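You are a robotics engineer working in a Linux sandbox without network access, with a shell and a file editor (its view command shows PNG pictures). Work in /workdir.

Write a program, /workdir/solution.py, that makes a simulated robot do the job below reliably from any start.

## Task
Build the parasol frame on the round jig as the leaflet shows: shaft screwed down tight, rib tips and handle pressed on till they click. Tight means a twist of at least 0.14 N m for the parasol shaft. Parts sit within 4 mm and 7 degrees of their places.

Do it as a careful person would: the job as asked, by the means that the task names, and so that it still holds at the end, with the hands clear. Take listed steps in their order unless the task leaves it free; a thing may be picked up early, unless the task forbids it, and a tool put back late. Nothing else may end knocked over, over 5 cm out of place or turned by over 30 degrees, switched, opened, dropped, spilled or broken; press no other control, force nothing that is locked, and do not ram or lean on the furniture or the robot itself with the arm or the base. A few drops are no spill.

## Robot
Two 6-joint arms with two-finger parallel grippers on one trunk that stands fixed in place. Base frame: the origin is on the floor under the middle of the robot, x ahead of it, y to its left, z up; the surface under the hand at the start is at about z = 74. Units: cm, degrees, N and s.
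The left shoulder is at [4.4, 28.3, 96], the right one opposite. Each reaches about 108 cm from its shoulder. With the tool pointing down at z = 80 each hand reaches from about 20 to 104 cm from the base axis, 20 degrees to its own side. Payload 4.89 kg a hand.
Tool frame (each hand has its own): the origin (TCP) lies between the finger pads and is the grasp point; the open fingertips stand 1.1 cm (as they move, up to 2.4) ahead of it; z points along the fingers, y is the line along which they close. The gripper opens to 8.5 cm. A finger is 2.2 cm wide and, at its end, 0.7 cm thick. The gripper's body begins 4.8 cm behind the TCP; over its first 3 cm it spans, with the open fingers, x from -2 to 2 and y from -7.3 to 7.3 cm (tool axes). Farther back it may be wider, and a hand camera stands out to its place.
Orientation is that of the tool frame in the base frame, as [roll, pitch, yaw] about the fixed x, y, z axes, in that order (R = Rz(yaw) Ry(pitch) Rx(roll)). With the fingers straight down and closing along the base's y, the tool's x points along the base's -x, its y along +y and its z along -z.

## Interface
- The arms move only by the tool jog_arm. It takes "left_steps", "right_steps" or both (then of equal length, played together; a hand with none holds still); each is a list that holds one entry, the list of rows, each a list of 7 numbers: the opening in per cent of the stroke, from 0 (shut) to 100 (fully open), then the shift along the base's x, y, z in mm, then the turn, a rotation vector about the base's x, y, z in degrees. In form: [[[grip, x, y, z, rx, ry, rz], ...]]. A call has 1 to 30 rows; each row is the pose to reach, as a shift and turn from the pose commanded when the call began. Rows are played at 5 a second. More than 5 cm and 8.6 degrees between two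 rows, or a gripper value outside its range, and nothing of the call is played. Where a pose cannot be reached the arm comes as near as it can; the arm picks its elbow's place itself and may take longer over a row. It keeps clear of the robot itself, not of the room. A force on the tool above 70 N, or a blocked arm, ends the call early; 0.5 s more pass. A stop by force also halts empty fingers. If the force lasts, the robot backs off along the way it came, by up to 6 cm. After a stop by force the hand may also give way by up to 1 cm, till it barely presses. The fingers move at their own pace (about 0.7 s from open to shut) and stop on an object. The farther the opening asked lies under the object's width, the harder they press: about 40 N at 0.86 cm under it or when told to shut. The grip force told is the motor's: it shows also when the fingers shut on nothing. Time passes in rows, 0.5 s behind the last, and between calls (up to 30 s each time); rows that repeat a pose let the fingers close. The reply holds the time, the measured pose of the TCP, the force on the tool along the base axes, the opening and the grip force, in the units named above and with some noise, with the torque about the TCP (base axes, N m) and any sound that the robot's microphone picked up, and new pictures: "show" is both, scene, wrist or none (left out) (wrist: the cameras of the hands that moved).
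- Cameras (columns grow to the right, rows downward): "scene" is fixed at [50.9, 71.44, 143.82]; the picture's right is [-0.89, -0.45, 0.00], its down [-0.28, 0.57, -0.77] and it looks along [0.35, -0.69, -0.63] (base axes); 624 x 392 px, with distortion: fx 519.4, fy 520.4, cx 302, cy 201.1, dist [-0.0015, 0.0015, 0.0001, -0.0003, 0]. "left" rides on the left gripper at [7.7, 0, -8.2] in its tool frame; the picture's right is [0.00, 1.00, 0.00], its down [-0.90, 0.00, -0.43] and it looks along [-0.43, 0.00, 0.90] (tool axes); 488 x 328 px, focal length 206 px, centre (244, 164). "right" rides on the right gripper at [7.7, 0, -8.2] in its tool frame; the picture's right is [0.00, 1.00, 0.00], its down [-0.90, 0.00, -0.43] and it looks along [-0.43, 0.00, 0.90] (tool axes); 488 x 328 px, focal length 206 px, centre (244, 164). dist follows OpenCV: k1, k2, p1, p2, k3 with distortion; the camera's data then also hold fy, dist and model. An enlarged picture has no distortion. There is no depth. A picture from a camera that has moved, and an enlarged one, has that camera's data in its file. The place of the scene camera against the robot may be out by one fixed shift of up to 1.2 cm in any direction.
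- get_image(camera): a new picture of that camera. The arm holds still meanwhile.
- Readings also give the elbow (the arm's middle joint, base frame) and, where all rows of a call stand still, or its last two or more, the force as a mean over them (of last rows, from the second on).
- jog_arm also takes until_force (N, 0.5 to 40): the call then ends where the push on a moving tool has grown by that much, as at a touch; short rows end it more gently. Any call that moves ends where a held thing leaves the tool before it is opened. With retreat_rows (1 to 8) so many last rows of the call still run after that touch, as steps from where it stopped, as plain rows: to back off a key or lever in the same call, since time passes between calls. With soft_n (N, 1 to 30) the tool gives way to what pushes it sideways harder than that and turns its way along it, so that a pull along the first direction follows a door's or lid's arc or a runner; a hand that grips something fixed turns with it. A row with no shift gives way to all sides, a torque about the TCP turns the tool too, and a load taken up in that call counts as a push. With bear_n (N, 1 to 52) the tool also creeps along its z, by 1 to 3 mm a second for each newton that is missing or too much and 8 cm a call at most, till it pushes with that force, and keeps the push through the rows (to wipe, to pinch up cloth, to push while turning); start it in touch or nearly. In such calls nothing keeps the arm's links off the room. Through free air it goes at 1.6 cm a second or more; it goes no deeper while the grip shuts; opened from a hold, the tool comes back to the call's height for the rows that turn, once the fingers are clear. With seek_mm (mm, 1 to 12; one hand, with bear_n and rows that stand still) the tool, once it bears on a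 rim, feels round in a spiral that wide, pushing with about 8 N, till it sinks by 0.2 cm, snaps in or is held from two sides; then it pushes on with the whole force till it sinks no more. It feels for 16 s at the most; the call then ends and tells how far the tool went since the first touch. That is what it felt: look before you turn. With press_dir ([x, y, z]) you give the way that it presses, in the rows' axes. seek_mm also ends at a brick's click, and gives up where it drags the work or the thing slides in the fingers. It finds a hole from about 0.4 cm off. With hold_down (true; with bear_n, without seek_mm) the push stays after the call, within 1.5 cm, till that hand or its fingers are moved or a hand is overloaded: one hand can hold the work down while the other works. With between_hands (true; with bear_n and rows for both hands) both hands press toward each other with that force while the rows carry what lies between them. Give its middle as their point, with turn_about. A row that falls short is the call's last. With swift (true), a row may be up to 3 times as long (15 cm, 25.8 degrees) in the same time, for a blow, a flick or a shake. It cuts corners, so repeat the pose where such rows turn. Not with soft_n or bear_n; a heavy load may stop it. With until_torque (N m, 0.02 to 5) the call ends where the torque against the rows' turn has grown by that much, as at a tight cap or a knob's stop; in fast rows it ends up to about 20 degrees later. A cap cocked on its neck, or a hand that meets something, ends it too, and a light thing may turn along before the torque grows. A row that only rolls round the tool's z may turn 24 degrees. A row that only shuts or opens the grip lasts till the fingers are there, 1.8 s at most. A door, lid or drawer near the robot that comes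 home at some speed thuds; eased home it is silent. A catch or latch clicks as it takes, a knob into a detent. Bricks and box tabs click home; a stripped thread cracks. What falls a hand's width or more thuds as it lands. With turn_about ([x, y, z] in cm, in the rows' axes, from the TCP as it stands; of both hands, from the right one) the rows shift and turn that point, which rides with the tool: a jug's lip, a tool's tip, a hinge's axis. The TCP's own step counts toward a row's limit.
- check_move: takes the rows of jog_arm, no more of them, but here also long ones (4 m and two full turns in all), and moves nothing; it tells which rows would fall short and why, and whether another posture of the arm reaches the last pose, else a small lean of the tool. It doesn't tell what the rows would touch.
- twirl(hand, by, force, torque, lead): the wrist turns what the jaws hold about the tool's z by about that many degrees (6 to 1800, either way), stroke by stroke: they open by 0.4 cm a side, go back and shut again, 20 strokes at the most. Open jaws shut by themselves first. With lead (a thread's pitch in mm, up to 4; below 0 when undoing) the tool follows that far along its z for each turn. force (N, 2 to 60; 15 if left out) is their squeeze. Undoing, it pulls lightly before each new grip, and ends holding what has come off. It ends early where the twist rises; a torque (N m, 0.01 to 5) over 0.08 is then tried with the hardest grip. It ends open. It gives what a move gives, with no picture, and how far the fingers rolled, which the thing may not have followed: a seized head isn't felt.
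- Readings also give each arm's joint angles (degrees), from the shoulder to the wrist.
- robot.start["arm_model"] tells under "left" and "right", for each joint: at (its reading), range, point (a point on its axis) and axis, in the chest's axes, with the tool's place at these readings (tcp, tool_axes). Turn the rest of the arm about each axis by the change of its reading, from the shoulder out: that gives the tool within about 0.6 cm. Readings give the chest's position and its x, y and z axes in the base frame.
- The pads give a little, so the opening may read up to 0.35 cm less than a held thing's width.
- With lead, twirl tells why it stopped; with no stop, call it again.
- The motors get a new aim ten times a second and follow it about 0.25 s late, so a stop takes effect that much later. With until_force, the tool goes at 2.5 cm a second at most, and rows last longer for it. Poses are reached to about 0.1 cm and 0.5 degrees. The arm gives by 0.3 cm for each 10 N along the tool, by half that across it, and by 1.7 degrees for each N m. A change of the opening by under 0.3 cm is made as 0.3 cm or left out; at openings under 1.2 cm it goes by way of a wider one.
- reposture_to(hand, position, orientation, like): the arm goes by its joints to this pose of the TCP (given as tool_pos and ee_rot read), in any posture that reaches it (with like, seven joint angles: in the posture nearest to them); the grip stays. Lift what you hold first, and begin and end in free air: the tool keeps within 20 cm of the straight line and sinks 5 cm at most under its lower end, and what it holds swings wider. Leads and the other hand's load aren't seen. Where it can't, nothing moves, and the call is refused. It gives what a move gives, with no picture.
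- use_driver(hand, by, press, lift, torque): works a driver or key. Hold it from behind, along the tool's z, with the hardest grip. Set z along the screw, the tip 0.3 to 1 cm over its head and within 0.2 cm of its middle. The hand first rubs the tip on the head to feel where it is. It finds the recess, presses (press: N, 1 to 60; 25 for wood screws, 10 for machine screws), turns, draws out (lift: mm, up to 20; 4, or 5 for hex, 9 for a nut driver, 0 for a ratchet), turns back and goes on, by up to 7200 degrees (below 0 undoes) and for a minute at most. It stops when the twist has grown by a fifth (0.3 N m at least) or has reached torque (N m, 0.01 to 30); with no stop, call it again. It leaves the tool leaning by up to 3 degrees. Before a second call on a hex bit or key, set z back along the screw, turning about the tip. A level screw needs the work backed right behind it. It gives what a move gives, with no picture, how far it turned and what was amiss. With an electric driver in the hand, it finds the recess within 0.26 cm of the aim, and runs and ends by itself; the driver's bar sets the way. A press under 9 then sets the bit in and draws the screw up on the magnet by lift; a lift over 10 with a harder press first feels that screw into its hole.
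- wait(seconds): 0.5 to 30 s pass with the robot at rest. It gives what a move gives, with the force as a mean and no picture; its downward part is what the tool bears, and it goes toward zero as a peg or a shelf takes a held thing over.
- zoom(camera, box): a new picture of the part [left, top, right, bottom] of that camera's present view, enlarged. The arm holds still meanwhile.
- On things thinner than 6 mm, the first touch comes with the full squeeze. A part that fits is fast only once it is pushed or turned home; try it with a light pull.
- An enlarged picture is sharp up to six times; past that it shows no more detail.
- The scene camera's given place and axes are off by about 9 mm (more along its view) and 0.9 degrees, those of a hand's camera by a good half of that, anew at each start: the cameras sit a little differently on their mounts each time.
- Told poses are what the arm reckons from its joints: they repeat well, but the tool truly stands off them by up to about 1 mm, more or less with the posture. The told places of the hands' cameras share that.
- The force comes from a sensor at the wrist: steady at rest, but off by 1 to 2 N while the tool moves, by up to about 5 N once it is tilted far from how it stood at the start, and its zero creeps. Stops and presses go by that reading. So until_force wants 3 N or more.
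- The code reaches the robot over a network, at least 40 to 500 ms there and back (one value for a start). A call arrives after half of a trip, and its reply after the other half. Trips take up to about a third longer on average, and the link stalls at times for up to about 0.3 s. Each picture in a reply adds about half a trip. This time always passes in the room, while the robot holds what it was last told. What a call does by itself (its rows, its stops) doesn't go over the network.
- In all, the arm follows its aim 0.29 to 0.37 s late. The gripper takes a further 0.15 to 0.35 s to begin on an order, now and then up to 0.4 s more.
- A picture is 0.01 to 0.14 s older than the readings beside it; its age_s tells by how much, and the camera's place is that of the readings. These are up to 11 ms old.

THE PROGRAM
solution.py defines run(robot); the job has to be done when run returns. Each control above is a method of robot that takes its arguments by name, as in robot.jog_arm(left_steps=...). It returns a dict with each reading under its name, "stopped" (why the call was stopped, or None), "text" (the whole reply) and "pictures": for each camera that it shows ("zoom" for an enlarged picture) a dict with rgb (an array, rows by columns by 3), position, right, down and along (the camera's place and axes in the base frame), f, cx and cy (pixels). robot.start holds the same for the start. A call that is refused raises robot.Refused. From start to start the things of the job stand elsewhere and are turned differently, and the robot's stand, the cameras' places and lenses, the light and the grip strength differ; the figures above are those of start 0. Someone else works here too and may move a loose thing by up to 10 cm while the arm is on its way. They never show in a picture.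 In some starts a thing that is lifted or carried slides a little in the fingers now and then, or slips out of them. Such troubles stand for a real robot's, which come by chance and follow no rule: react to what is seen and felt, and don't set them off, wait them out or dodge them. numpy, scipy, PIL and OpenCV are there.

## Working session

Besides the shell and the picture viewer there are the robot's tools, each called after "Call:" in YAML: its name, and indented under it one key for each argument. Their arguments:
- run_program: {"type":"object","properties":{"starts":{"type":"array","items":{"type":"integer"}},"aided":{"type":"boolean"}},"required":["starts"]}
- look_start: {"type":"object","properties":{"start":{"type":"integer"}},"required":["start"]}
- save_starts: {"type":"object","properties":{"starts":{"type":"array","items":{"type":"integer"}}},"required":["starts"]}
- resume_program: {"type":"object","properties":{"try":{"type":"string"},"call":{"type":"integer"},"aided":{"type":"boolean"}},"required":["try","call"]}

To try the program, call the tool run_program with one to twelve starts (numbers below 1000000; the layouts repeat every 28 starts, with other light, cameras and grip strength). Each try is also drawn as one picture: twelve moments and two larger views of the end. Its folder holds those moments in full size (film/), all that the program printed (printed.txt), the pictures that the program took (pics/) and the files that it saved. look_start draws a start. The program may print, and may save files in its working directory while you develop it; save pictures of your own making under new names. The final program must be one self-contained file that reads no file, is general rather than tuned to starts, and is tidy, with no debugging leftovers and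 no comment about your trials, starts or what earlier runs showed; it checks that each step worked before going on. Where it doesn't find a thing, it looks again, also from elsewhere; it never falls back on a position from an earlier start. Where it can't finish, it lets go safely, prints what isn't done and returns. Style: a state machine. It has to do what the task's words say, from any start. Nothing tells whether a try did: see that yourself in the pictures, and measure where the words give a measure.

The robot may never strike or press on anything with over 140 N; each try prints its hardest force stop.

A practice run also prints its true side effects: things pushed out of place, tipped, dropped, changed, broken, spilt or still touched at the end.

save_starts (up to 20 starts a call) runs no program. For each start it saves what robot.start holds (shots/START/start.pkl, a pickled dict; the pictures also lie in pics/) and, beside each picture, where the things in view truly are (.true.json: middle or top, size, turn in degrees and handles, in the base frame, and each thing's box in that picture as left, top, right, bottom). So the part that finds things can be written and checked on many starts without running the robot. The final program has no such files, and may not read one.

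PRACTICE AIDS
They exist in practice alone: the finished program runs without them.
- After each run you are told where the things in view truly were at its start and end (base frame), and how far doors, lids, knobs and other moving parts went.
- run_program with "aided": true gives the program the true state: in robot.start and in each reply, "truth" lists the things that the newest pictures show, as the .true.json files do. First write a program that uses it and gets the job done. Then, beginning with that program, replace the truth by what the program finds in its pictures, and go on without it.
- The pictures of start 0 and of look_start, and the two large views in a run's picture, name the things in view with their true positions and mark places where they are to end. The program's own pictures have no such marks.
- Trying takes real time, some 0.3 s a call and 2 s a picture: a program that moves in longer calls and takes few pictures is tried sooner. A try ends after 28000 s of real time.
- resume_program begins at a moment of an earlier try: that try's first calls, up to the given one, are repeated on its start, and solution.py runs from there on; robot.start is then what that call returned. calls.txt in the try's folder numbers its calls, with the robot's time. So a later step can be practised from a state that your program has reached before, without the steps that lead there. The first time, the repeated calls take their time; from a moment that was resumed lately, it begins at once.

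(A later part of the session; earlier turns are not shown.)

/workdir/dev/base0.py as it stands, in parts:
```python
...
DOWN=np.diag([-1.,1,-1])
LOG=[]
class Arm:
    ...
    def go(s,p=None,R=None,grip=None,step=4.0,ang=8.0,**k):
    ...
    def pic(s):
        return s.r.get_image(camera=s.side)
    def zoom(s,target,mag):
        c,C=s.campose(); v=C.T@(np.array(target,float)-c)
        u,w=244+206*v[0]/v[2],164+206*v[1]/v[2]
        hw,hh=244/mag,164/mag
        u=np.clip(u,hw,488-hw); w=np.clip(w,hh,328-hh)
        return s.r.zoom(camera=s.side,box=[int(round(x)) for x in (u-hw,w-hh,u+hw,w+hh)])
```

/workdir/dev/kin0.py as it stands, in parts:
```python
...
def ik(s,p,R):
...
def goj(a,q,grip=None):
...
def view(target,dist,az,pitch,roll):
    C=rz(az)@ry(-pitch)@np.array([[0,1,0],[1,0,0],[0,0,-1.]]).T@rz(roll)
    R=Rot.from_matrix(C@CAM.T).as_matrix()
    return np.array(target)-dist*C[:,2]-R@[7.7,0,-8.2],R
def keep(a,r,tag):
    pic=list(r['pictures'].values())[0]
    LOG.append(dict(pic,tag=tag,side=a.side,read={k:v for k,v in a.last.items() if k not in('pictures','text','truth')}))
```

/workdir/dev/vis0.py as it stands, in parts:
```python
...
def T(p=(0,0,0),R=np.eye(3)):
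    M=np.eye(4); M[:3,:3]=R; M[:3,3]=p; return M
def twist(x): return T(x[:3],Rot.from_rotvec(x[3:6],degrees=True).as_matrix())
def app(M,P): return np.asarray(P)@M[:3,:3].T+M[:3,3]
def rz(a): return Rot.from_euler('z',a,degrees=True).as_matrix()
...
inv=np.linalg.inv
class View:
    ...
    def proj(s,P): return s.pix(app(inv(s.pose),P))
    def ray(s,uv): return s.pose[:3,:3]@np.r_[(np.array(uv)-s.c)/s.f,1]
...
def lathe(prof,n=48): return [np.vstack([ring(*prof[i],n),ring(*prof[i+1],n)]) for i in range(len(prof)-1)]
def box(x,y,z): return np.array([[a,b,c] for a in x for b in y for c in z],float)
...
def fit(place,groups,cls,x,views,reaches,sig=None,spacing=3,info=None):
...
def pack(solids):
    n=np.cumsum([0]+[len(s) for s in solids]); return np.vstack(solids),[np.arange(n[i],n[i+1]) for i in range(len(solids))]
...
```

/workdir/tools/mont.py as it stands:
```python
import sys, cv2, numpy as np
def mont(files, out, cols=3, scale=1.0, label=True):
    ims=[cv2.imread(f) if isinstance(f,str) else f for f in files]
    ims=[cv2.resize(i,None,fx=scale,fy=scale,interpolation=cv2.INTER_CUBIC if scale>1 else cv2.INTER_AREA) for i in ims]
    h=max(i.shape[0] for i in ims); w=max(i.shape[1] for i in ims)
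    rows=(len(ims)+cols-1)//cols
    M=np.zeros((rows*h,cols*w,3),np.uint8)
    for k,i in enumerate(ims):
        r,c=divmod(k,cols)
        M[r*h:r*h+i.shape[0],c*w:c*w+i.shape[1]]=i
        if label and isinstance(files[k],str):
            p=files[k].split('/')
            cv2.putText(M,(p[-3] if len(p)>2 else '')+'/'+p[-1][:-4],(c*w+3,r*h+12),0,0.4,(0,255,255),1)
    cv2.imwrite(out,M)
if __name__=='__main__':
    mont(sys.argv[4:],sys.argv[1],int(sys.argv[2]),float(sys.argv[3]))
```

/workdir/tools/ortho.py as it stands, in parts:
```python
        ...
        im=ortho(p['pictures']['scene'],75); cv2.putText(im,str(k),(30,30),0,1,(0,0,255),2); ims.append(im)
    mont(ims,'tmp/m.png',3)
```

View /workdir/tmp/m_right.png

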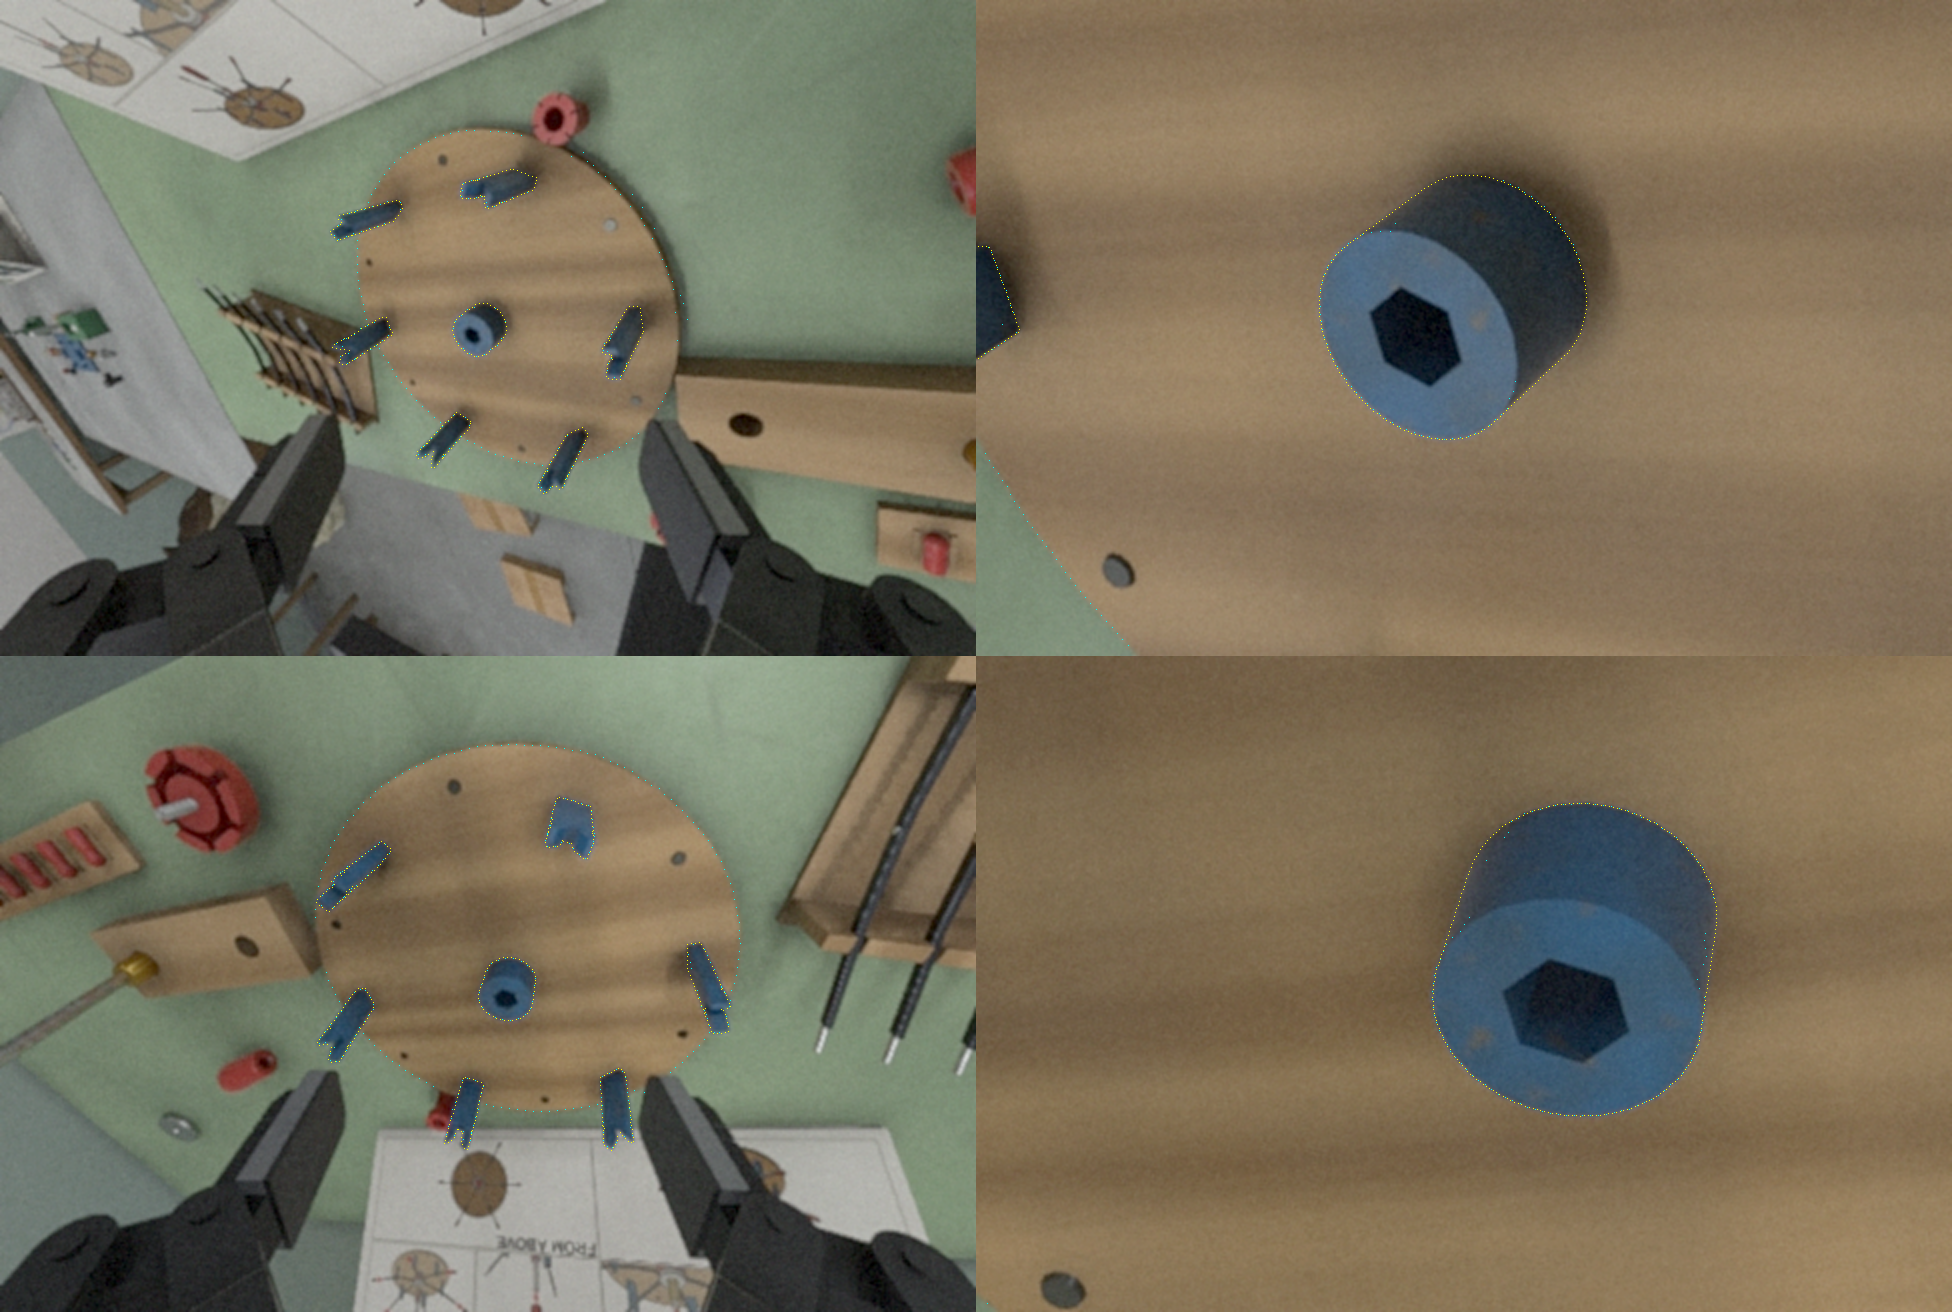

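```bash
cd /workdir; cat > dev/cal1.py <<'E'
import sys; sys.path[:0]=['dev','tools']
from vis0 import *
from mont import mont
np.set_printoptions(precision=3,suppress=True,linewidth=190)
L=pickle.load(open('runs/004_start0/log.pkl','rb'))
L2=pickle.load(open('runs/005_start0/log.pkl','rb'))
def jig(d):
    rp,hp,rh,hh,rf,tf,wf,hf=d
    S=lathe([(rp,0),(rp,hp)],120)+lathe([(rh,hp),(rh,hh)])
    for k in range(6):
        M=T(R=rz(30+60*k)); X=(rf-tf,rf+tf)
        S.append(app(M,box(X,(-wf,wf),(hp,hf-1.35))))
        for s in(-1,1): S.append(app(M,np.vstack([box(X,(s*.25,s*wf),(hf-1.35,hf-.65)),box(X,(s*.65,s*wf),(hf,))])))
    return pack(S)
V0,G=jig([13.3,1.2,1.6,3.4,10.9,.4,1.0,7.2])
groups=[G[:1],G[1:]]; cls=[(wood,green),(blue,None)]
c0=pickle.load(open('tmp/cal0.pkl','rb')); out={}
for side in('right','left'):
    vs=[View(l) for l in L if l['side']==side]
    if side=='left': vs+=[View(L2[i]) for i in(17,18,19,20,22,23,30)]
    for v in vs: v.mag=1 if v.f<300 else 3
    for name,s3 in(('f+k+c',[1,1,1,1]),('f+k',[1,1,1e-4,1e-4]),('f',[1,1e-4,1e-4,1e-4]),('f+c',[1,1e-4,1,1])):
        cache={}
        def pl(x,v):
            k=tuple(x[10:18])
            if k not in cache: cache[k]=jig(k)[0]
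            V=app(inv(v.told@twist(x[4:10]))@T(x[:3],rz(x[3])),cache[k])
            r2=np.minimum((V[:,:2]**2).sum(1)/V[:,2]**2,3)
            V[:,:2]*=(1+x[18]/100+x[19]/100*r2)[:,None]
            V[:,:2]+=x[20:22]/205.9*V[:,2:]
            return V
        info={}
        x=fit(pl,groups,cls,np.r_[c0[side],0,0,0,0],vs,[4,2,2],spacing=4,info=info,sig=np.r_[[10]*18,np.array(s3)*10])
        print(side,name,x,np.mean([np.median(np.abs(r)) for r in info['res'][:48:2]]),np.mean([np.median(np.abs(r)) for r in info['res'][1:48:2]]))
    out[side]=x
pickle.dump(out,open('tmp/cal1.pkl','wb'))
E
time python3 dev/cal1.py
```

```text
right f+k+c [82.187  1.01  73.941  0.088  0.065 -0.304 -0.07  -0.408 -0.7   -0.791 13.575  1.261  1.709  3.466 11.192  0.347  0.872  7.019 -0.938  0.565  0.297 -0.289] 0.20781414108530286 0.41546821879736234
right f+k [82.187  1.008 73.935  0.081  0.061 -0.302 -0.052 -0.485 -0.772 -0.783 13.558  1.267  1.707  3.47  11.177  0.348  0.871  7.026 -0.844  0.355  0.    -0.   ] 0.20959319340322302 0.4122801193588513
right f [82.187  1.008 73.945  0.085  0.06  -0.302 -0.019 -0.486 -0.773 -0.786 13.564  1.257  1.706  3.459 11.178  0.347  0.871  7.021 -0.92   0.     0.    -0.   ] 0.20859725487892847 0.41789262179040293
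right f+c [82.187  1.009 73.955  0.094  0.063 -0.304 -0.018 -0.413 -0.707 -0.796 13.583  1.247  1.708  3.452 11.194  0.347  0.873  7.011 -1.053  0.     0.265 -0.275] 0.20761930336444234 0.4141581479622192
left f+k+c [82.232  1.037 74.014 -0.105 -0.12   0.008  0.323 -0.27   0.258  0.073 13.448  1.203  1.686  3.4   11.098  0.38   0.882  6.88  -0.093 -0.529  0.472 -0.084] 0.22634759094568635 0.6586522782478946
left f+k [82.232  1.037 74.015 -0.106 -0.12   0.008  0.323 -0.292  0.252  0.075 13.448  1.202  1.686  3.399 11.098  0.38   0.882  6.879 -0.089 -0.561  0.449 -0.   ] 0.22742663968704058 0.6566181161477337
left f [82.232  1.038 74.021 -0.111 -0.122  0.009  0.282 -0.29   0.291  0.077 13.445  1.195  1.688  3.394 11.099  0.378  0.882  6.875 -0.039 -0.     0.581 -0.   ] 0.22558340104902375 0.6575955178380242
left f+c [82.232  1.038 74.02  -0.109 -0.122  0.008  0.286 -0.253  0.293  0.075 13.445  1.197  1.687  3.395 11.099  0.378  0.882  6.876 -0.049 -0.     0.587 -0.141] 0.22559259570035603 0.6588494327198167
real	0m27.492s
user	0m42.239s
sys	0m0.392s
```

```bash
cd /workdir; cat dev/base0.py dev/kin0.py - > solution.py <<'E'
def run(robot):
    L=Arm(robot,'left'); R=Arm(robot,'right')
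    for a,s,o in((R,1,L),(L,-1,R)):
        goj(o,ik(-s,np.array([40,s*33.,110]),DOWN)); a.last=o.last
        c=np.array([58,-s*12.,106])
        for az,pitch in((0,35),(-40,45),(40,45),(0,65)):
            p,Rm=view(c,0,az+s*10,pitch,0); goj(a,ik(s,p,Rm)); keep(a,a.pic(),'rot')
        keep(a,robot.zoom(camera=a.side,box=[0,0,122,82]),'z'); keep(a,robot.zoom(camera=a.side,box=[183,123,305,205]),'z'); keep(a,robot.zoom(camera=a.side,box=[366,100,488,182]),'z')
        p,Rm=view([75,-s*25.,106],0,0,8,0); goj(a,ik(s,p,Rm))
        for g in (100,50,12):
            a.go(grip=g); a.last=robot.wait(seconds=1); keep(a,a.pic(),'fing')
        a.go(grip=100)
    pickle.dump(LOG,open('log.pkl','wb'))
E
```

```text
(no output)
```

Call:
run_program:
  starts: [0,1,2,8]
  aided: true

```text
start 0: the program ran to its end; ended at 69 s after 58 calls; force stops 0; side effects: none; picture: runs/006_start0/film.png
truly, at the start (base frame, cm): red crown middle [67.4, -12.4, 76.8], turned -132.0 degrees; parasol rib middle [82.2, 34.0, 78.2], turned -19.0 degrees; parasol rib middle [81.2, 31.0, 78.2], turned -19.0 degrees; parasol rib middle [80.2, 28.1, 78.2], turned -19.0 degrees; parasol rib middle [79.2, 25.2, 78.2], turned -19.0 degrees; parasol rib middle [78.2, 22.2, 78.2], turned -19.0 degrees; parasol rib middle [77.2, 19.3, 78.2], turned -19.0 degrees; keeper disc middle [97.6, -43.8, 74.4], turned -157.0 degrees; red runner middle [94.3, -7.9, 75.6], turned 33.0 degrees; red rib tip middle [67.8, -24.3, 75.2], turned -87.0 degrees; red rib tip middle [67.9, -27.4, 75.2], turned -87.0 degrees; red rib tip middle [68.1, -30.5, 75.2], turned -87.0 degrees; red rib tip middle [68.3, -33.6, 75.2], turned -87.0 degrees; red rib tip middle [68.4, -36.7, 75.2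], turned -87.0 degrees; red rib tip middle [68.6, -39.8, 75.2], turned -87.0 degrees; parasol shaft middle [75.8, -25.2, 81.9], turned -91.0 degrees
truly, at the end (base frame, cm): red crown middle [67.4, -12.4, 76.8], turned -132.0 degrees; parasol rib middle [82.2, 34.0, 78.2], turned -19.0 degrees; parasol rib middle [81.2, 31.0, 78.2], turned -19.0 degrees; parasol rib middle [80.2, 28.1, 78.2], turned -19.0 degrees; parasol rib middle [79.2, 25.2, 78.2], turned -19.0 degrees; parasol rib middle [78.2, 22.2, 78.2], turned -19.0 degrees; parasol rib middle [77.2, 19.3, 78.2], turned -19.0 degrees; keeper disc middle [97.6, -43.8, 74.4], turned -157.0 degrees; red runner middle [94.3, -7.9, 75.6], turned 33.0 degrees; red rib tip middle [67.8, -24.3, 75.2], turned -87.0 degrees; red rib tip middle [67.9, -27.4, 75.2], turned -87.0 degrees; red rib tip middle [68.1, -30.5, 75.2], turned -87.0 degrees; red rib tip middle [68.3, -33.6, 75.2], turned -87.0 degrees; red rib tip middle [68.4, -36.7, 75.2], turned -87.0 degrees; red rib tip middle [68.6, -39.8, 75.2], turned -87.0 degrees; parasol shaft middle [75.8, -25.2, 81.9], turned -91.0 degrees

right 18.4 [68.99, -10.03, 104.6] [-179.6, 39.3, -170.0] F [-0.1, 0.1, 0.0] M [-0.01, 0.02, -0.05] w 8.51 0.1 q [17.8, 17.5, 0.0, 102.3, 158.8, 95.3, 6.1] None
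right 22.7 [79.83, -25.06, 95.84] [179.7, -17.2, -179.7] F [0.3, -1.2, -0.9] M [0.17, 0.08, -0.02] w 8.51 0.1 q [2.5, 50.8, 0.0, 40.7, 74.2, 89.1, 2.0] None
right 23.6 [79.83, -25.06, 95.85] [179.7, -17.2, -179.7] F [0.5, -1.3, -0.7] M [0.17, 0.1, -0.03] w 8.51 0.0 q [2.5, 50.7, 0.0, 40.7, 74.2, 89.1, 2.0] None
right 26.8 [79.83, -25.05, 95.85] [179.7, -17.2, -179.7] F [0.3, -1.1, -0.7] M [0.16, 0.07, -0.02] w 4.31 0.1 q [2.5, 50.7, 0.0, 40.7, 74.2, 89.1, 2.0] None
right 30.0 [79.83, -25.05, 95.85] [179.7, -17.2, -179.7] F [0.2, -0.9, -0.5] M [0.13, 0.04, 0.0] w 0.99 0.1 q [2.5, 50.8, 0.0, 40.7, 74.2, 89.1, 2.0] None
right 33.6 [79.83, -25.06, 95.85] [179.7, -17.2, -179.7] F [0.4, -1.1, -0.6] M [0.15, 0.07, -0.02] w 8.51 0.1 q [2.5, 50.8, 0.0, 40.7, 74.2, 89.1, 2.0] None
right 38.3 [40.01, -32.96, 110.0] [-179.9, -0.2, 179.8] F [0.2, 0.2, 0.0] M [-0.04, 0.03, 0.02] w 8.51 0.1 q [-7.4, -22.9, 0.0, 114.3, 91.2, 90.1, -7.2] None
left 42.4 [66.76, 10.48, 99.12] [179.8, 9.6, 170.2] F [-0.6, 0.3, -0.4] M [-0.03, -0.1, 0.03] w 8.51 0.1 q [16.6, 23.1, 0.0, 87.4, 120.0, 91.4, 6.7] None
left 45.8 [64.43, 4.31, 100.89] [179.9, 19.3, 129.6] F [0.3, 0.7, -0.3] M [-0.04, 0.03, 0.01] w 8.51 0.0 q [18.1, 20.2, 0.0, 92.4, 129.1, 79.9, -30.7] None
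left 50.4 [66.67, 17.06, 100.84] [-179.9, 19.6, -149.9] F [-0.5, -0.1, -0.5] M [0.04, -0.11, 0.01] w 8.51 0.2 q [15.7, 18.6, 0.0, 94.0, 126.7, 103.8, 44.0] None
left 54.0 [69.01, 10.03, 104.58] [-179.7, 39.3, 170.3] F [-0.3, 0.2, -0.4] M [0.07, -0.1, 0.07] w 8.51 0.1 q [17.6, 17.5, 0.0, 102.4, 158.9, 94.6, 6.1] None
left 58.3 [79.86, 25.0, 95.82] [179.8, -17.2, 179.8] F [0.1, -0.3, 0.2] M [0.0, -0.01, -0.03] w 8.51 0.0 q [2.6, 50.9, 0.0, 40.4, 74.1, 89.4, 2.3] None
left 59.2 [79.86, 25.0, 95.83] [179.8, -17.2, 179.8] F [0.1, -0.1, 0.2] M [-0.01, 0.0, -0.03] w 8.51 0.1 q [2.6, 50.9, 0.0, 40.4, 74.1, 89.4, 2.3] None
left 62.4 [79.84, 24.98, 95.85] [-180.0, -17.5, 179.8] F [0.1, -0.3, -0.1] M [0.02, 0.02, -0.05] w 4.25 0.1 q [2.5, 51.1, 0.0, 39.9, 73.6, 89.3, 2.2] None
left 65.4 [79.83, 24.98, 95.85] [-180.0, -17.5, 179.8] F [-0.3, 0.0, 0.0] M [-0.02, -0.03, -0.04] w 1.03 0.1 q [2.5, 51.1, 0.0, 39.9, 73.6, 89.3, 2.2] None
left 69.0 [79.83, 24.98, 95.85] [-180.0, -17.5, 179.8] F [0.1, -0.1, -0.2] M [-0.02, 0.02, -0.04] w 8.51 0.0 q [2.5, 51.1, 0.0, 39.9, 73.6, 89.3, 2.2] None

start 1: the program ran to its end; ended at 70 s after 58 calls; force stops 0; side effects: none; picture: runs/006_start1/film.png
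truly, at the start (base frame, cm): red crown middle [77.2, -28.9, 76.8], turned 161.0 degrees; parasol rib middle [86.8, 40.6, 78.2], turned 0.0 degrees; parasol rib middle [86.8, 37.5, 78.2], turned 0.0 degrees; parasol rib middle [86.8, 34.4, 78.2], turned 0.0 degrees; parasol rib middle [86.8, 31.3, 78.2], turned 0.0 degrees; parasol rib middle [86.8, 28.2, 78.2], turned 0.0 degrees; parasol rib middle [86.8, 25.1, 78.2], turned 0.0 degrees; keeper disc middle [66.3, -52.6, 74.4], turned -8.0 degrees; red runner middle [84.2, -18.7, 75.6], turned 24.0 degrees; red rib tip middle [68.2, -30.5, 75.2], turned -98.0 degrees; red rib tip middle [67.8, -33.6, 75.2], turned -98.0 degrees; red rib tip middle [67.4, -36.6, 75.2], turned -98.0 degrees; red rib tip middle [66.9, -39.7, 75.2], turned -98.0 degrees; red rib tip middle [66.5, -42.8, 75.2], turned -98.0 degrees; red rib tip middle [66.0, -45.8, 75.2], turned -98.0 degrees; parasol shaft middle [93.2, -41.5, 81.9], turned -78.0 degrees
truly, at the end (base frame, cm): red crown middle [77.2, -28.9, 76.8], turned 161.0 degrees; parasol rib middle [86.8, 40.6, 78.2], turned 0.0 degrees; parasol rib middle [86.8, 37.5, 78.2], turned 0.0 degrees; parasol rib middle [86.8, 34.4, 78.2], turned 0.0 degrees; parasol rib middle [86.8, 31.3, 78.2], turned 0.0 degrees; parasol rib middle [86.8, 28.2, 78.2], turned 0.0 degrees; parasol rib middle [86.8, 25.1, 78.2], turned 0.0 degrees; keeper disc middle [66.3, -52.6, 74.4], turned -8.0 degrees; red runner middle [84.2, -18.7, 75.6], turned 24.0 degrees; red rib tip middle [68.2, -30.5, 75.2], turned -98.0 degrees; red rib tip middle [67.8, -33.6, 75.2], turned -98.0 degrees; red rib tip middle [67.4, -36.6, 75.2], turned -98.0 degrees; red rib tip middle [66.9, -39.7, 75.2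], turned -98.0 degrees; red rib tip middle [66.5, -42.8, 75.2], turned -98.0 degrees; red rib tip middle [66.0, -45.8, 75.2], turned -98.0 degrees; parasol shaft middle [93.2, -41.5, 81.9], turned -78.0 degrees
] None
right 18.5 [69.04, -10.09, 104.61] [179.9, 39.4, -169.6] F [3.4, -0.1, -1.8] M [-0.04, 0.26, 0.02] w 8.53 0.1 q [17.4, 17.4, 0.0, 102.5, 159.1, 94.3, 5.5] None
right 22.9 [79.88, -25.0, 95.84] [180.0, -17.4, 179.8] F [-1.3, 0.3, 0.8] M [0.0, -0.2, 0.02] w 8.53 0.1 q [2.5, 51.0, 0.0, 40.1, 73.8, 89.2, 2.6] None
right 23.9 [79.88, -25.0, 95.84] [180.0, -17.4, 179.8] F [-1.2, 0.2, 0.9] M [0.01, -0.19, 0.02] w 8.53 0.1 q [2.5, 51.0, 0.0, 40.1, 73.8, 89.2, 2.6] None
right 27.9 [79.88, -25.0, 95.84] [180.0, -17.4, 179.8] F [-1.1, 0.5, 0.6] M [-0.02, -0.16, 0.03] w 4.24 0.0 q [2.5, 51.0, 0.0, 40.1, 73.8, 89.2, 2.6] None
right 30.9 [79.88, -25.0, 95.84] [180.0, -17.4, 179.8] F [-1.2, 0.1, 0.8] M [0.03, -0.19, 0.01] w 1.05 0.1 q [2.5, 51.0, 0.0, 40.1, 73.8, 89.2, 2.6] None
right 34.4 [79.88, -25.0, 95.84] [180.0, -17.4, 179.8] F [-1.3, 0.4, 0.7] M [-0.01, -0.19, 0.02] w 8.53 0.0 q [2.5, 51.0, 0.0, 40.1, 73.8, 89.2, 2.6] None
right 39.1 [39.96, -32.96, 110.01] [-179.8, -0.1, -179.9] F [0.2, -0.3, -0.3] M [0.08, 0.03, -0.01] w 8.53 0.2 q [-7.4, -23.0, 0.0, 114.3, 91.2, 90.2, -7.5] None
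left 43.3 [66.8, 10.48, 99.16] [179.9, 9.7, 169.9] F [0.3, 1.0, 0.2] M [-0.14, 0.08, -0.05] w 8.53 0.1 q [16.5, 23.0, 0.0, 87.5, 120.2, 91.2, 6.3] None
left 46.7 [64.45, 4.37, 100.88] [180.0, 19.2, 130.3] F [-0.4, 0.2, -0.2] M [-0.01, -0.06, -0.06] w 8.53 0.0 q [18.1, 20.2, 0.0, 92.3, 129.0, 80.1, -30.2] None
left 51.4 [66.67, 16.99, 100.85] [-179.7, 19.7, -150.2] F [1.2, 0.0, 0.6] M [0.03, 0.18, 0.02] w 8.53 0.0 q [15.7, 18.5, 0.0, 94.1, 126.9, 103.7, 43.7] None
left 55.0 [68.99, 10.11, 104.57] [179.8, 39.5, 170.0] F [1.4, 0.3, 0.3] M [0.03, 0.18, -0.13] w 8.53 0.1 q [17.7, 17.5, 0.0, 102.6, 159.3, 95.0, 5.9] None
left 59.4 [79.86, 24.93, 95.84] [-179.8, -17.5, 179.8] F [-0.3, 0.1, -0.1] M [-0.03, -0.04, 0.02] w 8.53 0.1 q [2.5, 51.2, 0.0, 39.9, 73.5, 89.1, 2.2] None
left 60.3 [79.87, 24.93, 95.85] [-179.8, -17.5, 179.8] F [-0.1, 0.4, -0.4] M [-0.08, -0.01, 0.04] w 8.53 0.1 q [2.5, 51.2, 0.0, 39.9, 73.5, 89.1, 2.2] None
left 63.5 [79.87, 24.93, 95.85] [-179.8, -17.5, 179.8] F [-0.2, 0.4, 0.0] M [-0.08, -0.04, 0.04] w 4.32 0.0 q [2.5, 51.2, 0.0, 39.9, 73.5, 89.1, 2.2] None
left 66.8 [79.86, 24.93, 95.85] [-179.8, -17.5, 179.8] F [-0.1, 0.2, -0.2] M [-0.05, -0.01, 0.02] w 1.05 0.0 q [2.5, 51.2, 0.0, 39.9, 73.5, 89.1, 2.2] None
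left 70.4 [79.87, 24.93, 95.85] [-179.8, -17.5, 179.8] F [-0.1, 0.2, 0.1] M [-0.05, -0.04, 0.03] w 8.53 0.1 q [2.5, 51.2, 0.0, 39.9, 73.5, 89.1, 2.2] None

start 2: the program ran to its end; ended at 85 s after 58 calls; force stops 0; side effects: none; picture: runs/006_start2/film.png
truly, at the start (base frame, cm): red crown middle [71.6, -26.0, 76.8], turned 68.0 degrees; parasol rib middle [79.3, 31.9, 78.2], turned 23.0 degrees; parasol rib middle [80.5, 29.1, 78.2], turned 23.0 degrees; parasol rib middle [81.7, 26.2, 78.2], turned 23.0 degrees; parasol rib middle [82.9, 23.4, 78.2], turned 23.0 degrees; parasol rib middle [84.2, 20.5, 78.2], turned 23.0 degrees; parasol rib middle [85.4, 17.7, 78.2], turned 23.0 degrees; keeper disc middle [90.2, -28.2, 74.4], turned 21.0 degrees; red runner middle [86.2, -55.5, 75.6], turned -154.0 degrees; red rib tip middle [72.8, -37.6, 75.2], turned -74.0 degrees; red rib tip middle [73.6, -40.5, 75.2], turned -74.0 degrees; red rib tip middle [74.5, -43.5, 75.2], turned -74.0 degrees; red rib tip middle [75.4, -46.5, 75.2], turned -74.0 degrees; red rib tip middle [76.2, -49.5, 75.2], turned -74.0 degrees; red rib tip middle [77.1, -52.4, 75.2], turned -74.0 degrees; parasol shaft middle [96.6, -46.4, 81.9], turned -109.0 degrees
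truly, at the end (base frame, cm): red crown middle [71.6, -26.0, 76.8], turned 68.0 degrees; parasol rib middle [79.3, 31.9, 78.2], turned 23.0 degrees; parasol rib middle [80.5, 29.1, 78.2], turned 23.0 degrees; parasol rib middle [81.7, 26.2, 78.2], turned 23.0 degrees; parasol rib middle [82.9, 23.4, 78.2], turned 23.0 degrees; parasol rib middle [84.2, 20.5, 78.2], turned 23.0 degrees; parasol rib middle [85.4, 17.7, 78.2], turned 23.0 degrees; keeper disc middle [90.2, -28.2, 74.4], turned 21.0 degrees; red runner middle [86.2, -55.5, 75.6], turned -154.0 degrees; red rib tip middle [73.6, -40.5, 75.2], turned -74.0 degrees; red rib tip middle [75.4, -46.5, 75.2], turned -74.0 degrees; red rib tip middle [76.2, -49.5, 75.2], turned -74.0 degrees; red rib tip middle [77.1, -52.4, 75.2], turned -74.0 degrees; parasol shaft middle [96.6, -46.4, 81.9], turned -109.0 degrees; red handle middle [82.5, -27.5, 75.5], turned -42.0 degrees; wooden rib rest middle [81.0, 24.2, 76.3], turned 23.0 degrees
None
right 22.4 [68.99, -10.08, 104.57] [-180.0, 39.3, -169.6] F [-1.2, 2.1, -0.2] M [-0.26, -0.22, -0.28] w 8.53 0.0 q [17.5, 17.4, 0.0, 102.5, 158.9, 94.5, 5.5] None
right 28.3 [79.91, -24.96, 95.88] [-179.7, -17.3, 180.0] F [1.5, -0.9, 0.7] M [0.14, 0.22, -0.02] w 8.53 0.2 q [2.6, 51.1, 0.0, 40.0, 73.8, 89.5, 2.5] None
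right 29.5 [79.91, -24.96, 95.88] [-179.7, -17.3, 180.0] F [1.7, -1.0, 0.7] M [0.15, 0.25, -0.03] w 8.53 0.0 q [2.6, 51.1, 0.0, 40.0, 73.8, 89.5, 2.5] None
right 33.4 [79.91, -24.96, 95.89] [-179.7, -17.3, 180.0] F [1.8, -0.9, 0.8] M [0.14, 0.26, -0.02] w 4.28 0.1 q [2.6, 51.1, 0.0, 40.0, 73.8, 89.5, 2.5] None
right 37.2 [79.91, -24.96, 95.88] [-179.7, -17.3, 180.0] F [1.8, -0.8, 0.9] M [0.13, 0.26, -0.02] w 0.96 0.0 q [2.6, 51.1, 0.0, 40.0, 73.8, 89.5, 2.5] None
right 41.7 [79.91, -24.96, 95.88] [-179.7, -17.3, 180.0] F [1.6, -1.0, 0.7] M [0.17, 0.23, -0.03] w 8.53 0.2 q [2.6, 51.1, 0.0, 40.0, 73.8, 89.5, 2.5] None
right 46.8 [40.0, -33.07, 109.99] [179.9, 0.2, -179.9] F [0.9, 0.5, 0.4] M [-0.07, 0.12, 0.0] w 8.53 0.0 q [-7.8, -23.2, 0.0, 114.5, 91.4, 89.8, -7.9] None
left 51.2 [66.77, 10.47, 99.18] [179.9, 9.5, 169.9] F [-0.6, 0.5, 0.7] M [-0.07, -0.08, -0.02] w 8.53 0.1 q [16.5, 23.1, 0.0, 87.3, 119.9, 91.1, 6.3] None
left 55.3 [64.48, 4.38, 100.8] [-179.9, 19.4, 130.1] F [-0.1, 0.5, 0.2] M [-0.03, 0.0, -0.01] w 8.53 0.0 q [18.0, 20.2, 0.0, 92.5, 129.3, 79.9, -30.4] None
left 60.6 [66.61, 16.97, 100.86] [180.0, 19.6, -149.9] F [-0.3, 0.1, 0.8] M [-0.04, -0.04, 0.0] w 8.53 0.1 q [15.8, 18.6, 0.0, 93.9, 126.5, 103.9, 44.1] None
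left 64.7 [69.01, 10.07, 104.59] [179.9, 39.6, 170.0] F [-0.3, 0.9, 1.1] M [-0.05, 0.05, -0.09] w 8.53 0.1 q [17.7, 17.5, 0.0, 102.5, 159.3, 95.0, 6.0] None
left 70.7 [79.89, 25.02, 95.85] [-179.9, -17.4, 179.9] F [0.0, 0.5, -0.3] M [-0.07, 0.01, 0.02] w 8.53 0.0 q [2.5, 51.0, 0.0, 40.1, 73.8, 89.2, 2.3] None
left 71.8 [79.89, 25.02, 95.85] [-179.9, -17.4, 179.9] F [0.2, 0.6, -0.1] M [-0.09, 0.04, 0.03] w 8.53 0.0 q [2.5, 51.0, 0.0, 40.1, 73.8, 89.2, 2.3] None
left 76.3 [79.89, 25.02, 95.86] [-179.9, -17.4, 179.9] F [-0.1, 0.5, -0.4] M [-0.08, 0.0, 0.01] w 4.31 0.0 q [2.5, 51.0, 0.0, 40.1, 73.8, 89.2, 2.3] None
left 80.2 [79.89, 25.02, 95.86] [-179.9, -17.4, 179.9] F [0.2, 0.5, -0.3] M [-0.08, 0.04, 0.02] w 0.99 0.0 q [2.5, 51.0, 0.0, 40.1, 73.8, 89.2, 2.3] None
left 84.5 [79.89, 25.02, 95.86] [-179.9, -17.4, 179.9] F [0.2, 0.7, -0.5] M [-0.09, 0.04, 0.02] w 8.53 0.1 q [2.5, 51.0, 0.0, 40.1, 73.8, 89.2, 2.3] None

start 8: the program ran to its end; ended at 70 s after 58 calls; force stops 0; side effects: none; picture: runs/006_start8/film.png
truly, at the start (base frame, cm): red crown middle [81.9, -21.5, 76.8], turned -141.0 degrees; parasol rib middle [88.0, 41.5, 78.2], turned -16.0 degrees; parasol rib middle [87.2, 38.5, 78.2], turned -16.0 degrees; parasol rib middle [86.3, 35.6, 78.2], turned -16.0 degrees; parasol rib middle [85.4, 32.6, 78.2], turned -16.0 degrees; parasol rib middle [84.6, 29.6, 78.2], turned -16.0 degrees; parasol rib middle [83.7, 26.6, 78.2], turned -16.0 degrees; keeper disc middle [76.7, -12.3, 74.4], turned -13.0 degrees; red runner middle [90.5, -36.6, 75.6], turned -123.0 degrees; red rib tip middle [73.0, -28.6, 75.2], turned -93.0 degrees; red rib tip middle [72.8, -31.7, 75.2], turned -93.0 degrees; red rib tip middle [72.7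, -34.8, 75.2], turned -93.0 degrees; red rib tip middle [72.5, -37.9, 75.2], turned -93.0 degrees; red rib tip middle [72.4, -41.0, 75.2], turned -93.0 degrees; red rib tip middle [72.2, -44.1, 75.2], turned -93.0 degrees; parasol shaft middle [93.3, -26.5, 81.9], turned -83.0 degrees
truly, at the end (base frame, cm): red crown middle [81.9, -21.5, 76.8], turned -141.0 degrees; parasol rib middle [88.0, 41.5, 78.2], turned -16.0 degrees; parasol rib middle [87.2, 38.5, 78.2], turned -16.0 degrees; parasol rib middle [86.3, 35.6, 78.2], turned -16.0 degrees; parasol rib middle [85.4, 32.6, 78.2], turned -16.0 degrees; parasol rib middle [84.6, 29.6, 78.2], turned -16.0 degrees; parasol rib middle [83.7, 26.6, 78.2], turned -16.0 degrees; keeper disc middle [76.7, -12.3, 74.4], turned -13.0 degrees; red runner middle [90.5, -36.6, 75.6], turned -123.0 degrees; red rib tip middle [73.0, -28.6, 75.2], turned -93.0 degrees; red rib tip middle [72.8, -31.7, 75.2], turned -93.0 degrees; red rib tip middle [72.7, -34.8, 75.2], turned -93.0 degrees; red rib tip middle [72.5, -37.9, 75.2], turned -93.0 degrees; red rib tip middle [72.4, -41.0, 75.2], turned -93.0 degrees; red rib tip middle [72.2, -44.1, 75.2], turned -93.0 degrees; parasol shaft middle [93.3, -26.5, 81.9], turned -83.0 degrees
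6, -30.6] None
right 18.6 [69.01, -10.04, 104.58] [179.8, 39.5, -170.1] F [0.4, 0.7, -0.1] M [-0.07, -0.01, -0.13] w 8.52 0.1 q [17.6, 17.5, 0.0, 102.5, 159.2, 94.7, 5.9] None
right 22.9 [79.91, -24.97, 95.87] [-179.8, -17.7, 179.9] F [0.1, 1.6, 0.5] M [-0.23, 0.02, 0.08] w 8.52 0.0 q [2.6, 51.4, 0.0, 39.4, 73.1, 89.4, 2.6] None
right 23.8 [79.91, -24.98, 95.87] [-179.8, -17.6, 179.9] F [0.0, 1.4, 0.3] M [-0.19, 0.02, 0.07] w 8.52 0.0 q [2.6, 51.4, 0.0, 39.4, 73.1, 89.4, 2.6] None
right 27.2 [79.91, -24.98, 95.87] [-179.8, -17.6, 179.9] F [0.1, 1.3, 0.6] M [-0.18, 0.02, 0.06] w 4.32 0.1 q [2.6, 51.4, 0.0, 39.4, 73.1, 89.4, 2.6] None
right 30.4 [79.91, -24.98, 95.87] [-179.8, -17.6, 179.9] F [0.0, 2.0, 0.4] M [-0.27, 0.01, 0.1] w 1.0 0.1 q [2.6, 51.4, 0.0, 39.4, 73.1, 89.4, 2.6] None
right 34.4 [79.91, -24.98, 95.87] [-179.8, -17.6, 179.9] F [0.0, 1.5, 0.1] M [-0.21, 0.02, 0.08] w 8.48 0.0 q [2.6, 51.4, 0.0, 39.4, 73.1, 89.4, 2.6] None
right 39.1 [39.99, -33.03, 109.99] [179.8, 0.0, -180.0] F [0.5, 0.6, 0.4] M [-0.08, 0.07, 0.01] w 8.48 0.1 q [-7.7, -23.1, 0.0, 114.4, 91.3, 89.8, -7.7] None
left 43.2 [66.78, 10.48, 99.19] [179.9, 9.6, 169.9] F [-0.4, 0.6, -1.0] M [-0.1, -0.08, 0.0] w 8.52 0.0 q [16.5, 23.0, 0.0, 87.4, 120.0, 91.2, 6.3] None
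left 46.7 [64.48, 4.33, 100.81] [-179.7, 19.4, 130.1] F [1.0, 1.2, -1.4] M [-0.22, 0.08, -0.05] w 8.52 0.1 q [18.0, 20.3, 0.0, 92.3, 129.1, 79.6, -30.5] None
left 51.3 [66.66, 16.99, 100.88] [179.7, 19.3, -150.0] F [-0.7, 0.4, -0.5] M [-0.04, -0.15, -0.01] w 8.52 0.0 q [15.7, 18.8, 0.0, 93.5, 125.8, 103.9, 44.1] None
left 54.7 [69.02, 10.1, 104.52] [-179.9, 39.5, 170.0] F [0.4, 2.2, -2.7] M [-0.29, -0.23, -0.15] w 8.52 0.0 q [17.5, 17.5, 0.0, 102.6, 159.3, 94.6, 5.8] None
left 59.0 [79.88, 25.0, 95.94] [179.9, -17.4, 180.0] F [0.0, -1.2, 0.5] M [0.16, -0.03, -0.08] w 8.52 0.0 q [2.6, 51.1, 0.0, 39.9, 73.6, 89.3, 2.5] None
left 60.0 [79.88, 25.0, 95.94] [179.9, -17.4, 180.0] F [0.0, -1.0, 0.5] M [0.13, -0.02, -0.07] w 8.52 0.0 q [2.6, 51.1, 0.0, 39.9, 73.6, 89.3, 2.5] None
left 63.1 [79.88, 25.0, 95.94] [179.9, -17.4, 180.0] F [0.1, -1.0, 0.2] M [0.13, 0.0, -0.06] w 4.24 0.2 q [2.6, 51.1, 0.0, 39.9, 73.6, 89.3, 2.5] None
left 66.1 [79.88, 25.0, 95.94] [179.9, -17.4, 180.0] F [0.0, -1.3, 0.4] M [0.17, -0.03, -0.07] w 1.04 0.1 q [2.6, 51.1, 0.0, 39.9, 73.6, 89.3, 2.5] None
left 69.7 [79.88, 25.0, 95.94] [179.9, -17.4, 180.0] F [0.1, -1.1, 0.5] M [0.16, -0.01, -0.07] w 8.48 0.1 q [2.6, 51.1, 0.0, 39.9, 73.6, 89.3, 2.5] None
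```

```bash
cd /workdir; cat > dev/rot.py <<'E'
import sys,glob; sys.path[:0]=['dev','tools']
from vis0 import *
np.set_printoptions(precision=3,suppress=True,linewidth=190)
sift=cv2.SIFT_create(contrastThreshold=.02,enable_precise_upscale=True)
def feats(v):
    g=cv2.cvtColor(v.rgb.astype('u1'),cv2.COLOR_RGB2GRAY); k,d=sift.detectAndCompute(g,None); v.k=np.array([p.pt for p in k]); v.d=d
def match(a,b):
    m=[x for x,y in cv2.BFMatcher().knnMatch(a.d,b.d,k=2) if x.distance<.8*y.distance]
    A=a.k[[x.queryIdx for x in m]];B=b.k[[x.trainIdx for x in m]]
    if not len(m): return A,B
    e=b.proj(np.array([a.ray(p) for p in A])*60+a.pose[:3,3])-B; ok=np.linalg.norm(e,axis=1)<6
    return A[ok],B[ok]
for f in sorted(glob.glob('runs/00[6-9]*/log.pkl')):
    L=pickle.load(open(f,'rb'))
    for side in('right','left'):
        vs=[View(l) for l in L if l['side']==side and l['tag']=='rot']; zs=[View(l) for l in L if l['side']==side and l['tag']=='z']
        for v in vs+zs: feats(v)
        pairs=[(a,b,*match(a,b)) for i,a in enumerate(vs) for b in vs[:i]]
        def res(x):
            out=[]
            for a,b,A,B in pairs:
                def un(P):
                    n=(P-a.c)/(a.f*(1+x[0]/100)); n=n*(1+x[1]/100*(n*n).sum(1))[:,None]; n=np.c_[n,np.ones(len(n))]; return n/np.linalg.norm(n,axis=1)[:,None]
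                M=twist(x[2:8]); P=app(inv(b.told@M)@a.told@M,un(A)*55)
                out.append(((P/np.linalg.norm(P,axis=1)[:,None]-un(B))*206).ravel())
            return np.concatenate(out+[x[2:5]])
        r=least_squares(res,np.zeros(8),loss='cauchy',f_scale=.3)
        print(f,side,r.x,len(r.fun),np.median(abs(r.fun)))
        for z in zs:
            if z.d is None: continue
            A,B=match(z,vs[-1])
            if len(A)>3: print('    zoom',z.c,len(A),np.median(vs[-1].proj(np.array([z.ray(p) for p in A])*60+z.pose[:3,3])-B,0))
E
python3 dev/rot.py
```

```text
runs/006_start0/log.pkl right [11.868 -5.12   0.202 -0.35  -5.82  -0.443 -0.839 -0.727] 2193 0.18340745405622827
    zoom [243.5 163.5] 47 [ 0.021 -0.027]
    zoom [-488.5  255.5] 10 [-0.122 -0.024]
runs/006_start0/log.pkl left [13.7   -5.461 -0.272 -0.122 -6.252 -0.432  0.406 -0.081] 1542 0.15646960687916733
    zoom [975.5 655.5] 13 [-0.22  -0.143]
    zoom [243.5 163.5] 53 [-0.008  0.024]
runs/006_start1/log.pkl right [18.917 -7.263 -0.65  -0.175 -7.586 -0.577  0.513 -0.029] 1533 0.18102023500329079
    zoom [975.5 655.5] 11 [-0.27  0.02]
    zoom [243.5 163.5] 53 [0.021 0.006]
    zoom [-488.5  255.5] 18 [-0.032 -0.092]
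runs/006_start1/log.pkl left [16.469 -6.186  0.237  0.304 -6.885 -0.189  0.331  0.056] 1071 0.1768497588663609
    zoom [975.5 655.5] 19 [ 0.217 -0.003]
    zoom [243.5 163.5] 53 [-0.035 -0.08 ]
runs/006_start2/log.pkl right [ 8.989 -3.54  -0.035  0.383 -4.681 -0.193 -0.468  0.374] 1497 0.12601256165190403
    zoom [243.5 163.5] 60 [ 0.038 -0.041]
    zoom [-488.5  255.5] 6 [-0.119 -0.216]
runs/006_start2/log.pkl left [17.131 -7.173  0.309  0.317 -7.867  0.033 -0.058 -0.011] 981 0.1558025941918416
    zoom [975.5 655.5] 4 [-0.276 -0.57 ]
    zoom [243.5 163.5] 37 [ 0.    -0.092]
runs/006_start8/log.pkl right [12.035 -4.981 -0.336  0.173 -5.766  0.282 -0.307 -0.891] 1797 0.1447131645728722
    zoom [243.5 163.5] 52 [-0.   -0.05]
    zoom [-488.5  255.5] 11 [ 0.046 -0.011]
runs/006_start8/log.pkl left [13.177 -5.114  0.556 -0.192 -5.672  0.067  0.074 -0.263] 1047 0.13910924874522798
    zoom [975.5 655.5] 4 [ 0.079 -0.158]
    zoom [243.5 163.5] 38 [ 0.002 -0.043]
```

```bash
cd /workdir; sed -i 's/-un(B))\*206)/-un(B))*206*(1+x[0]\/100))/; s/out+\[x\[2:5\]\]/out+[x[2:5]*.3]/; s/n=n\*(1+x\[1\]/n=n*(1+0*x[1]/; s/M=twist(x\[2:8\])/M=twist(x[2:8]*[0,0,0,1,1,1])/' dev/rot.py; python3 dev/rot.py | grep -v zoom
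```

```text
runs/006_start0/log.pkl right [-0.229 42.013  0.    -0.    -0.    -0.197 -0.676 -0.766] 2193 0.22259675361546866
runs/006_start0/log.pkl left [ 0.642 -2.769 -0.    -0.    -0.    -0.36   0.224 -0.117] 1542 0.20277484639081084
runs/006_start1/log.pkl right [  2.306 -60.539  -0.     -0.     -0.     -0.586   0.049  -0.099] 1533 0.2533167066519701
runs/006_start1/log.pkl left [   1.98  -157.778   -0.      -0.      -0.      -0.425    0.564    0.092] 1071 0.23228220011988704
runs/006_start2/log.pkl right [-0.193 17.039  0.    -0.     0.    -0.435 -0.537  0.36 ] 1497 0.16908815223988896
runs/006_start2/log.pkl left [  0.357 -48.35   -0.     -0.      0.     -0.194   0.213  -0.017] 981 0.21663887925070077
runs/006_start8/log.pkl right [  0.232 -69.97   -0.     -0.      0.      0.187  -0.653  -0.914] 1797 0.19810755051839002
runs/006_start8/log.pkl left [  1.25  -13.935   0.      0.     -0.      0.192   0.545  -0.181] 1047 0.23596308707906388
```

```bash
cd /workdir; cat > dev/meas.py <<'E'
import sys,json; sys.path[:0]=['dev','tools']
from vis0 import *
from mont import mont
np.set_printoptions(precision=3,suppress=True,linewidth=190)
L2=pickle.load(open('runs/005_start0/log.pkl','rb'))
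c0=pickle.load(open('tmp/cal0.pkl','rb'))
def V(i):
    v=View(L2[i]); v.pose=v.told@twist(c0[L2[i]['side']][4:10]); return v
def VF(f,side):
    d=json.load(open(f+'.json')); d['rgb']=cv2.imread(f+'.png')[...,::-1]; v=View(d); v.pose=v.told@twist(c0[side][4:10]); return v
def rect(v,o,ex,ey,xr,yr,s,step=.5):
    X,Y=np.meshgrid(np.arange(xr[0],xr[1],1/s),np.arange(yr[1],yr[0],-1/s))
    uv=v.proj(np.array(o)+X[...,None]*np.array(ex)+Y[...,None]*np.array(ey)).astype('f4')
    im=cv2.remap((255*(v.rgb[...,::-1]/255)**.65).astype('u1'),uv[...,0],uv[...,1],cv2.INTER_CUBIC)
    for x in np.arange(np.ceil(xr[0]/step)*step,xr[1]-1e-6,step):
        c=int(round((x-xr[0])*s)); im[::4,c]=255; cv2.putText(im,'%g'%x,(c,im.shape[0]-2),0,.35,(0,255,255))
    for y in np.arange(np.floor(yr[1]/step)*step,yr[0]+1e-6,-step):
        r=int(round((yr[1]-y)*s)); im[r,::4]=255; cv2.putText(im,'%g'%y,(0,r),0,.35,(0,255,255))
    return im
def side(v,o,xr,yr,s,step=.5):
    d=np.array(o)-v.pose[:3,3]; ex=np.array([d[1],-d[0],0])/np.hypot(*d[:2]); return rect(v,o,ex,[0,0,1],xr,yr,s,step)
if __name__=='__main__':
    P='runs/003_start0/pics/'
    A=rz(-19)[:,0]
    mont([side(VF(P+'008_zoom','right'),[67.4,-12.4,74],(-3,3),(-.2,6),100),rect(VF(P+'004_zoom','right'),[67.4,-12.4,77.4],rz(-132)[:,0],rz(-132)[:,1],(-3,3),(-3,3),100),
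     rect(V(18),np.array([82.23,1.03,74])+11.45*rz(150)[:,0],rz(150)[:,1],[0,0,1],(-3,3),(1,7.2),100),
     side(V(27),[75.8,-25.2,74],(-3,3),(0,6),100),side(V(23),[94.3,-7.9,74],(-3,3),(-1,5),100),rect(VF(P+'016_zoom','right'),[68.1,-30.5,75.25],rz(3)[:,0],rz(3)[:,1],(-2,2),(-2,2),150)],'tmp/m.png',3)
    mont([rect(V(36),[82.2,34,74],A,[0,0,1],(-9.5,9.5),(-.3,8),100),rect(V(32),[82.2,34,74],A,[0,0,1],(-9.5,9.5),(-.3,8),100)],'tmp/m2.png',1)
E
python3 dev/meas.py
```

```text
(no output)
```

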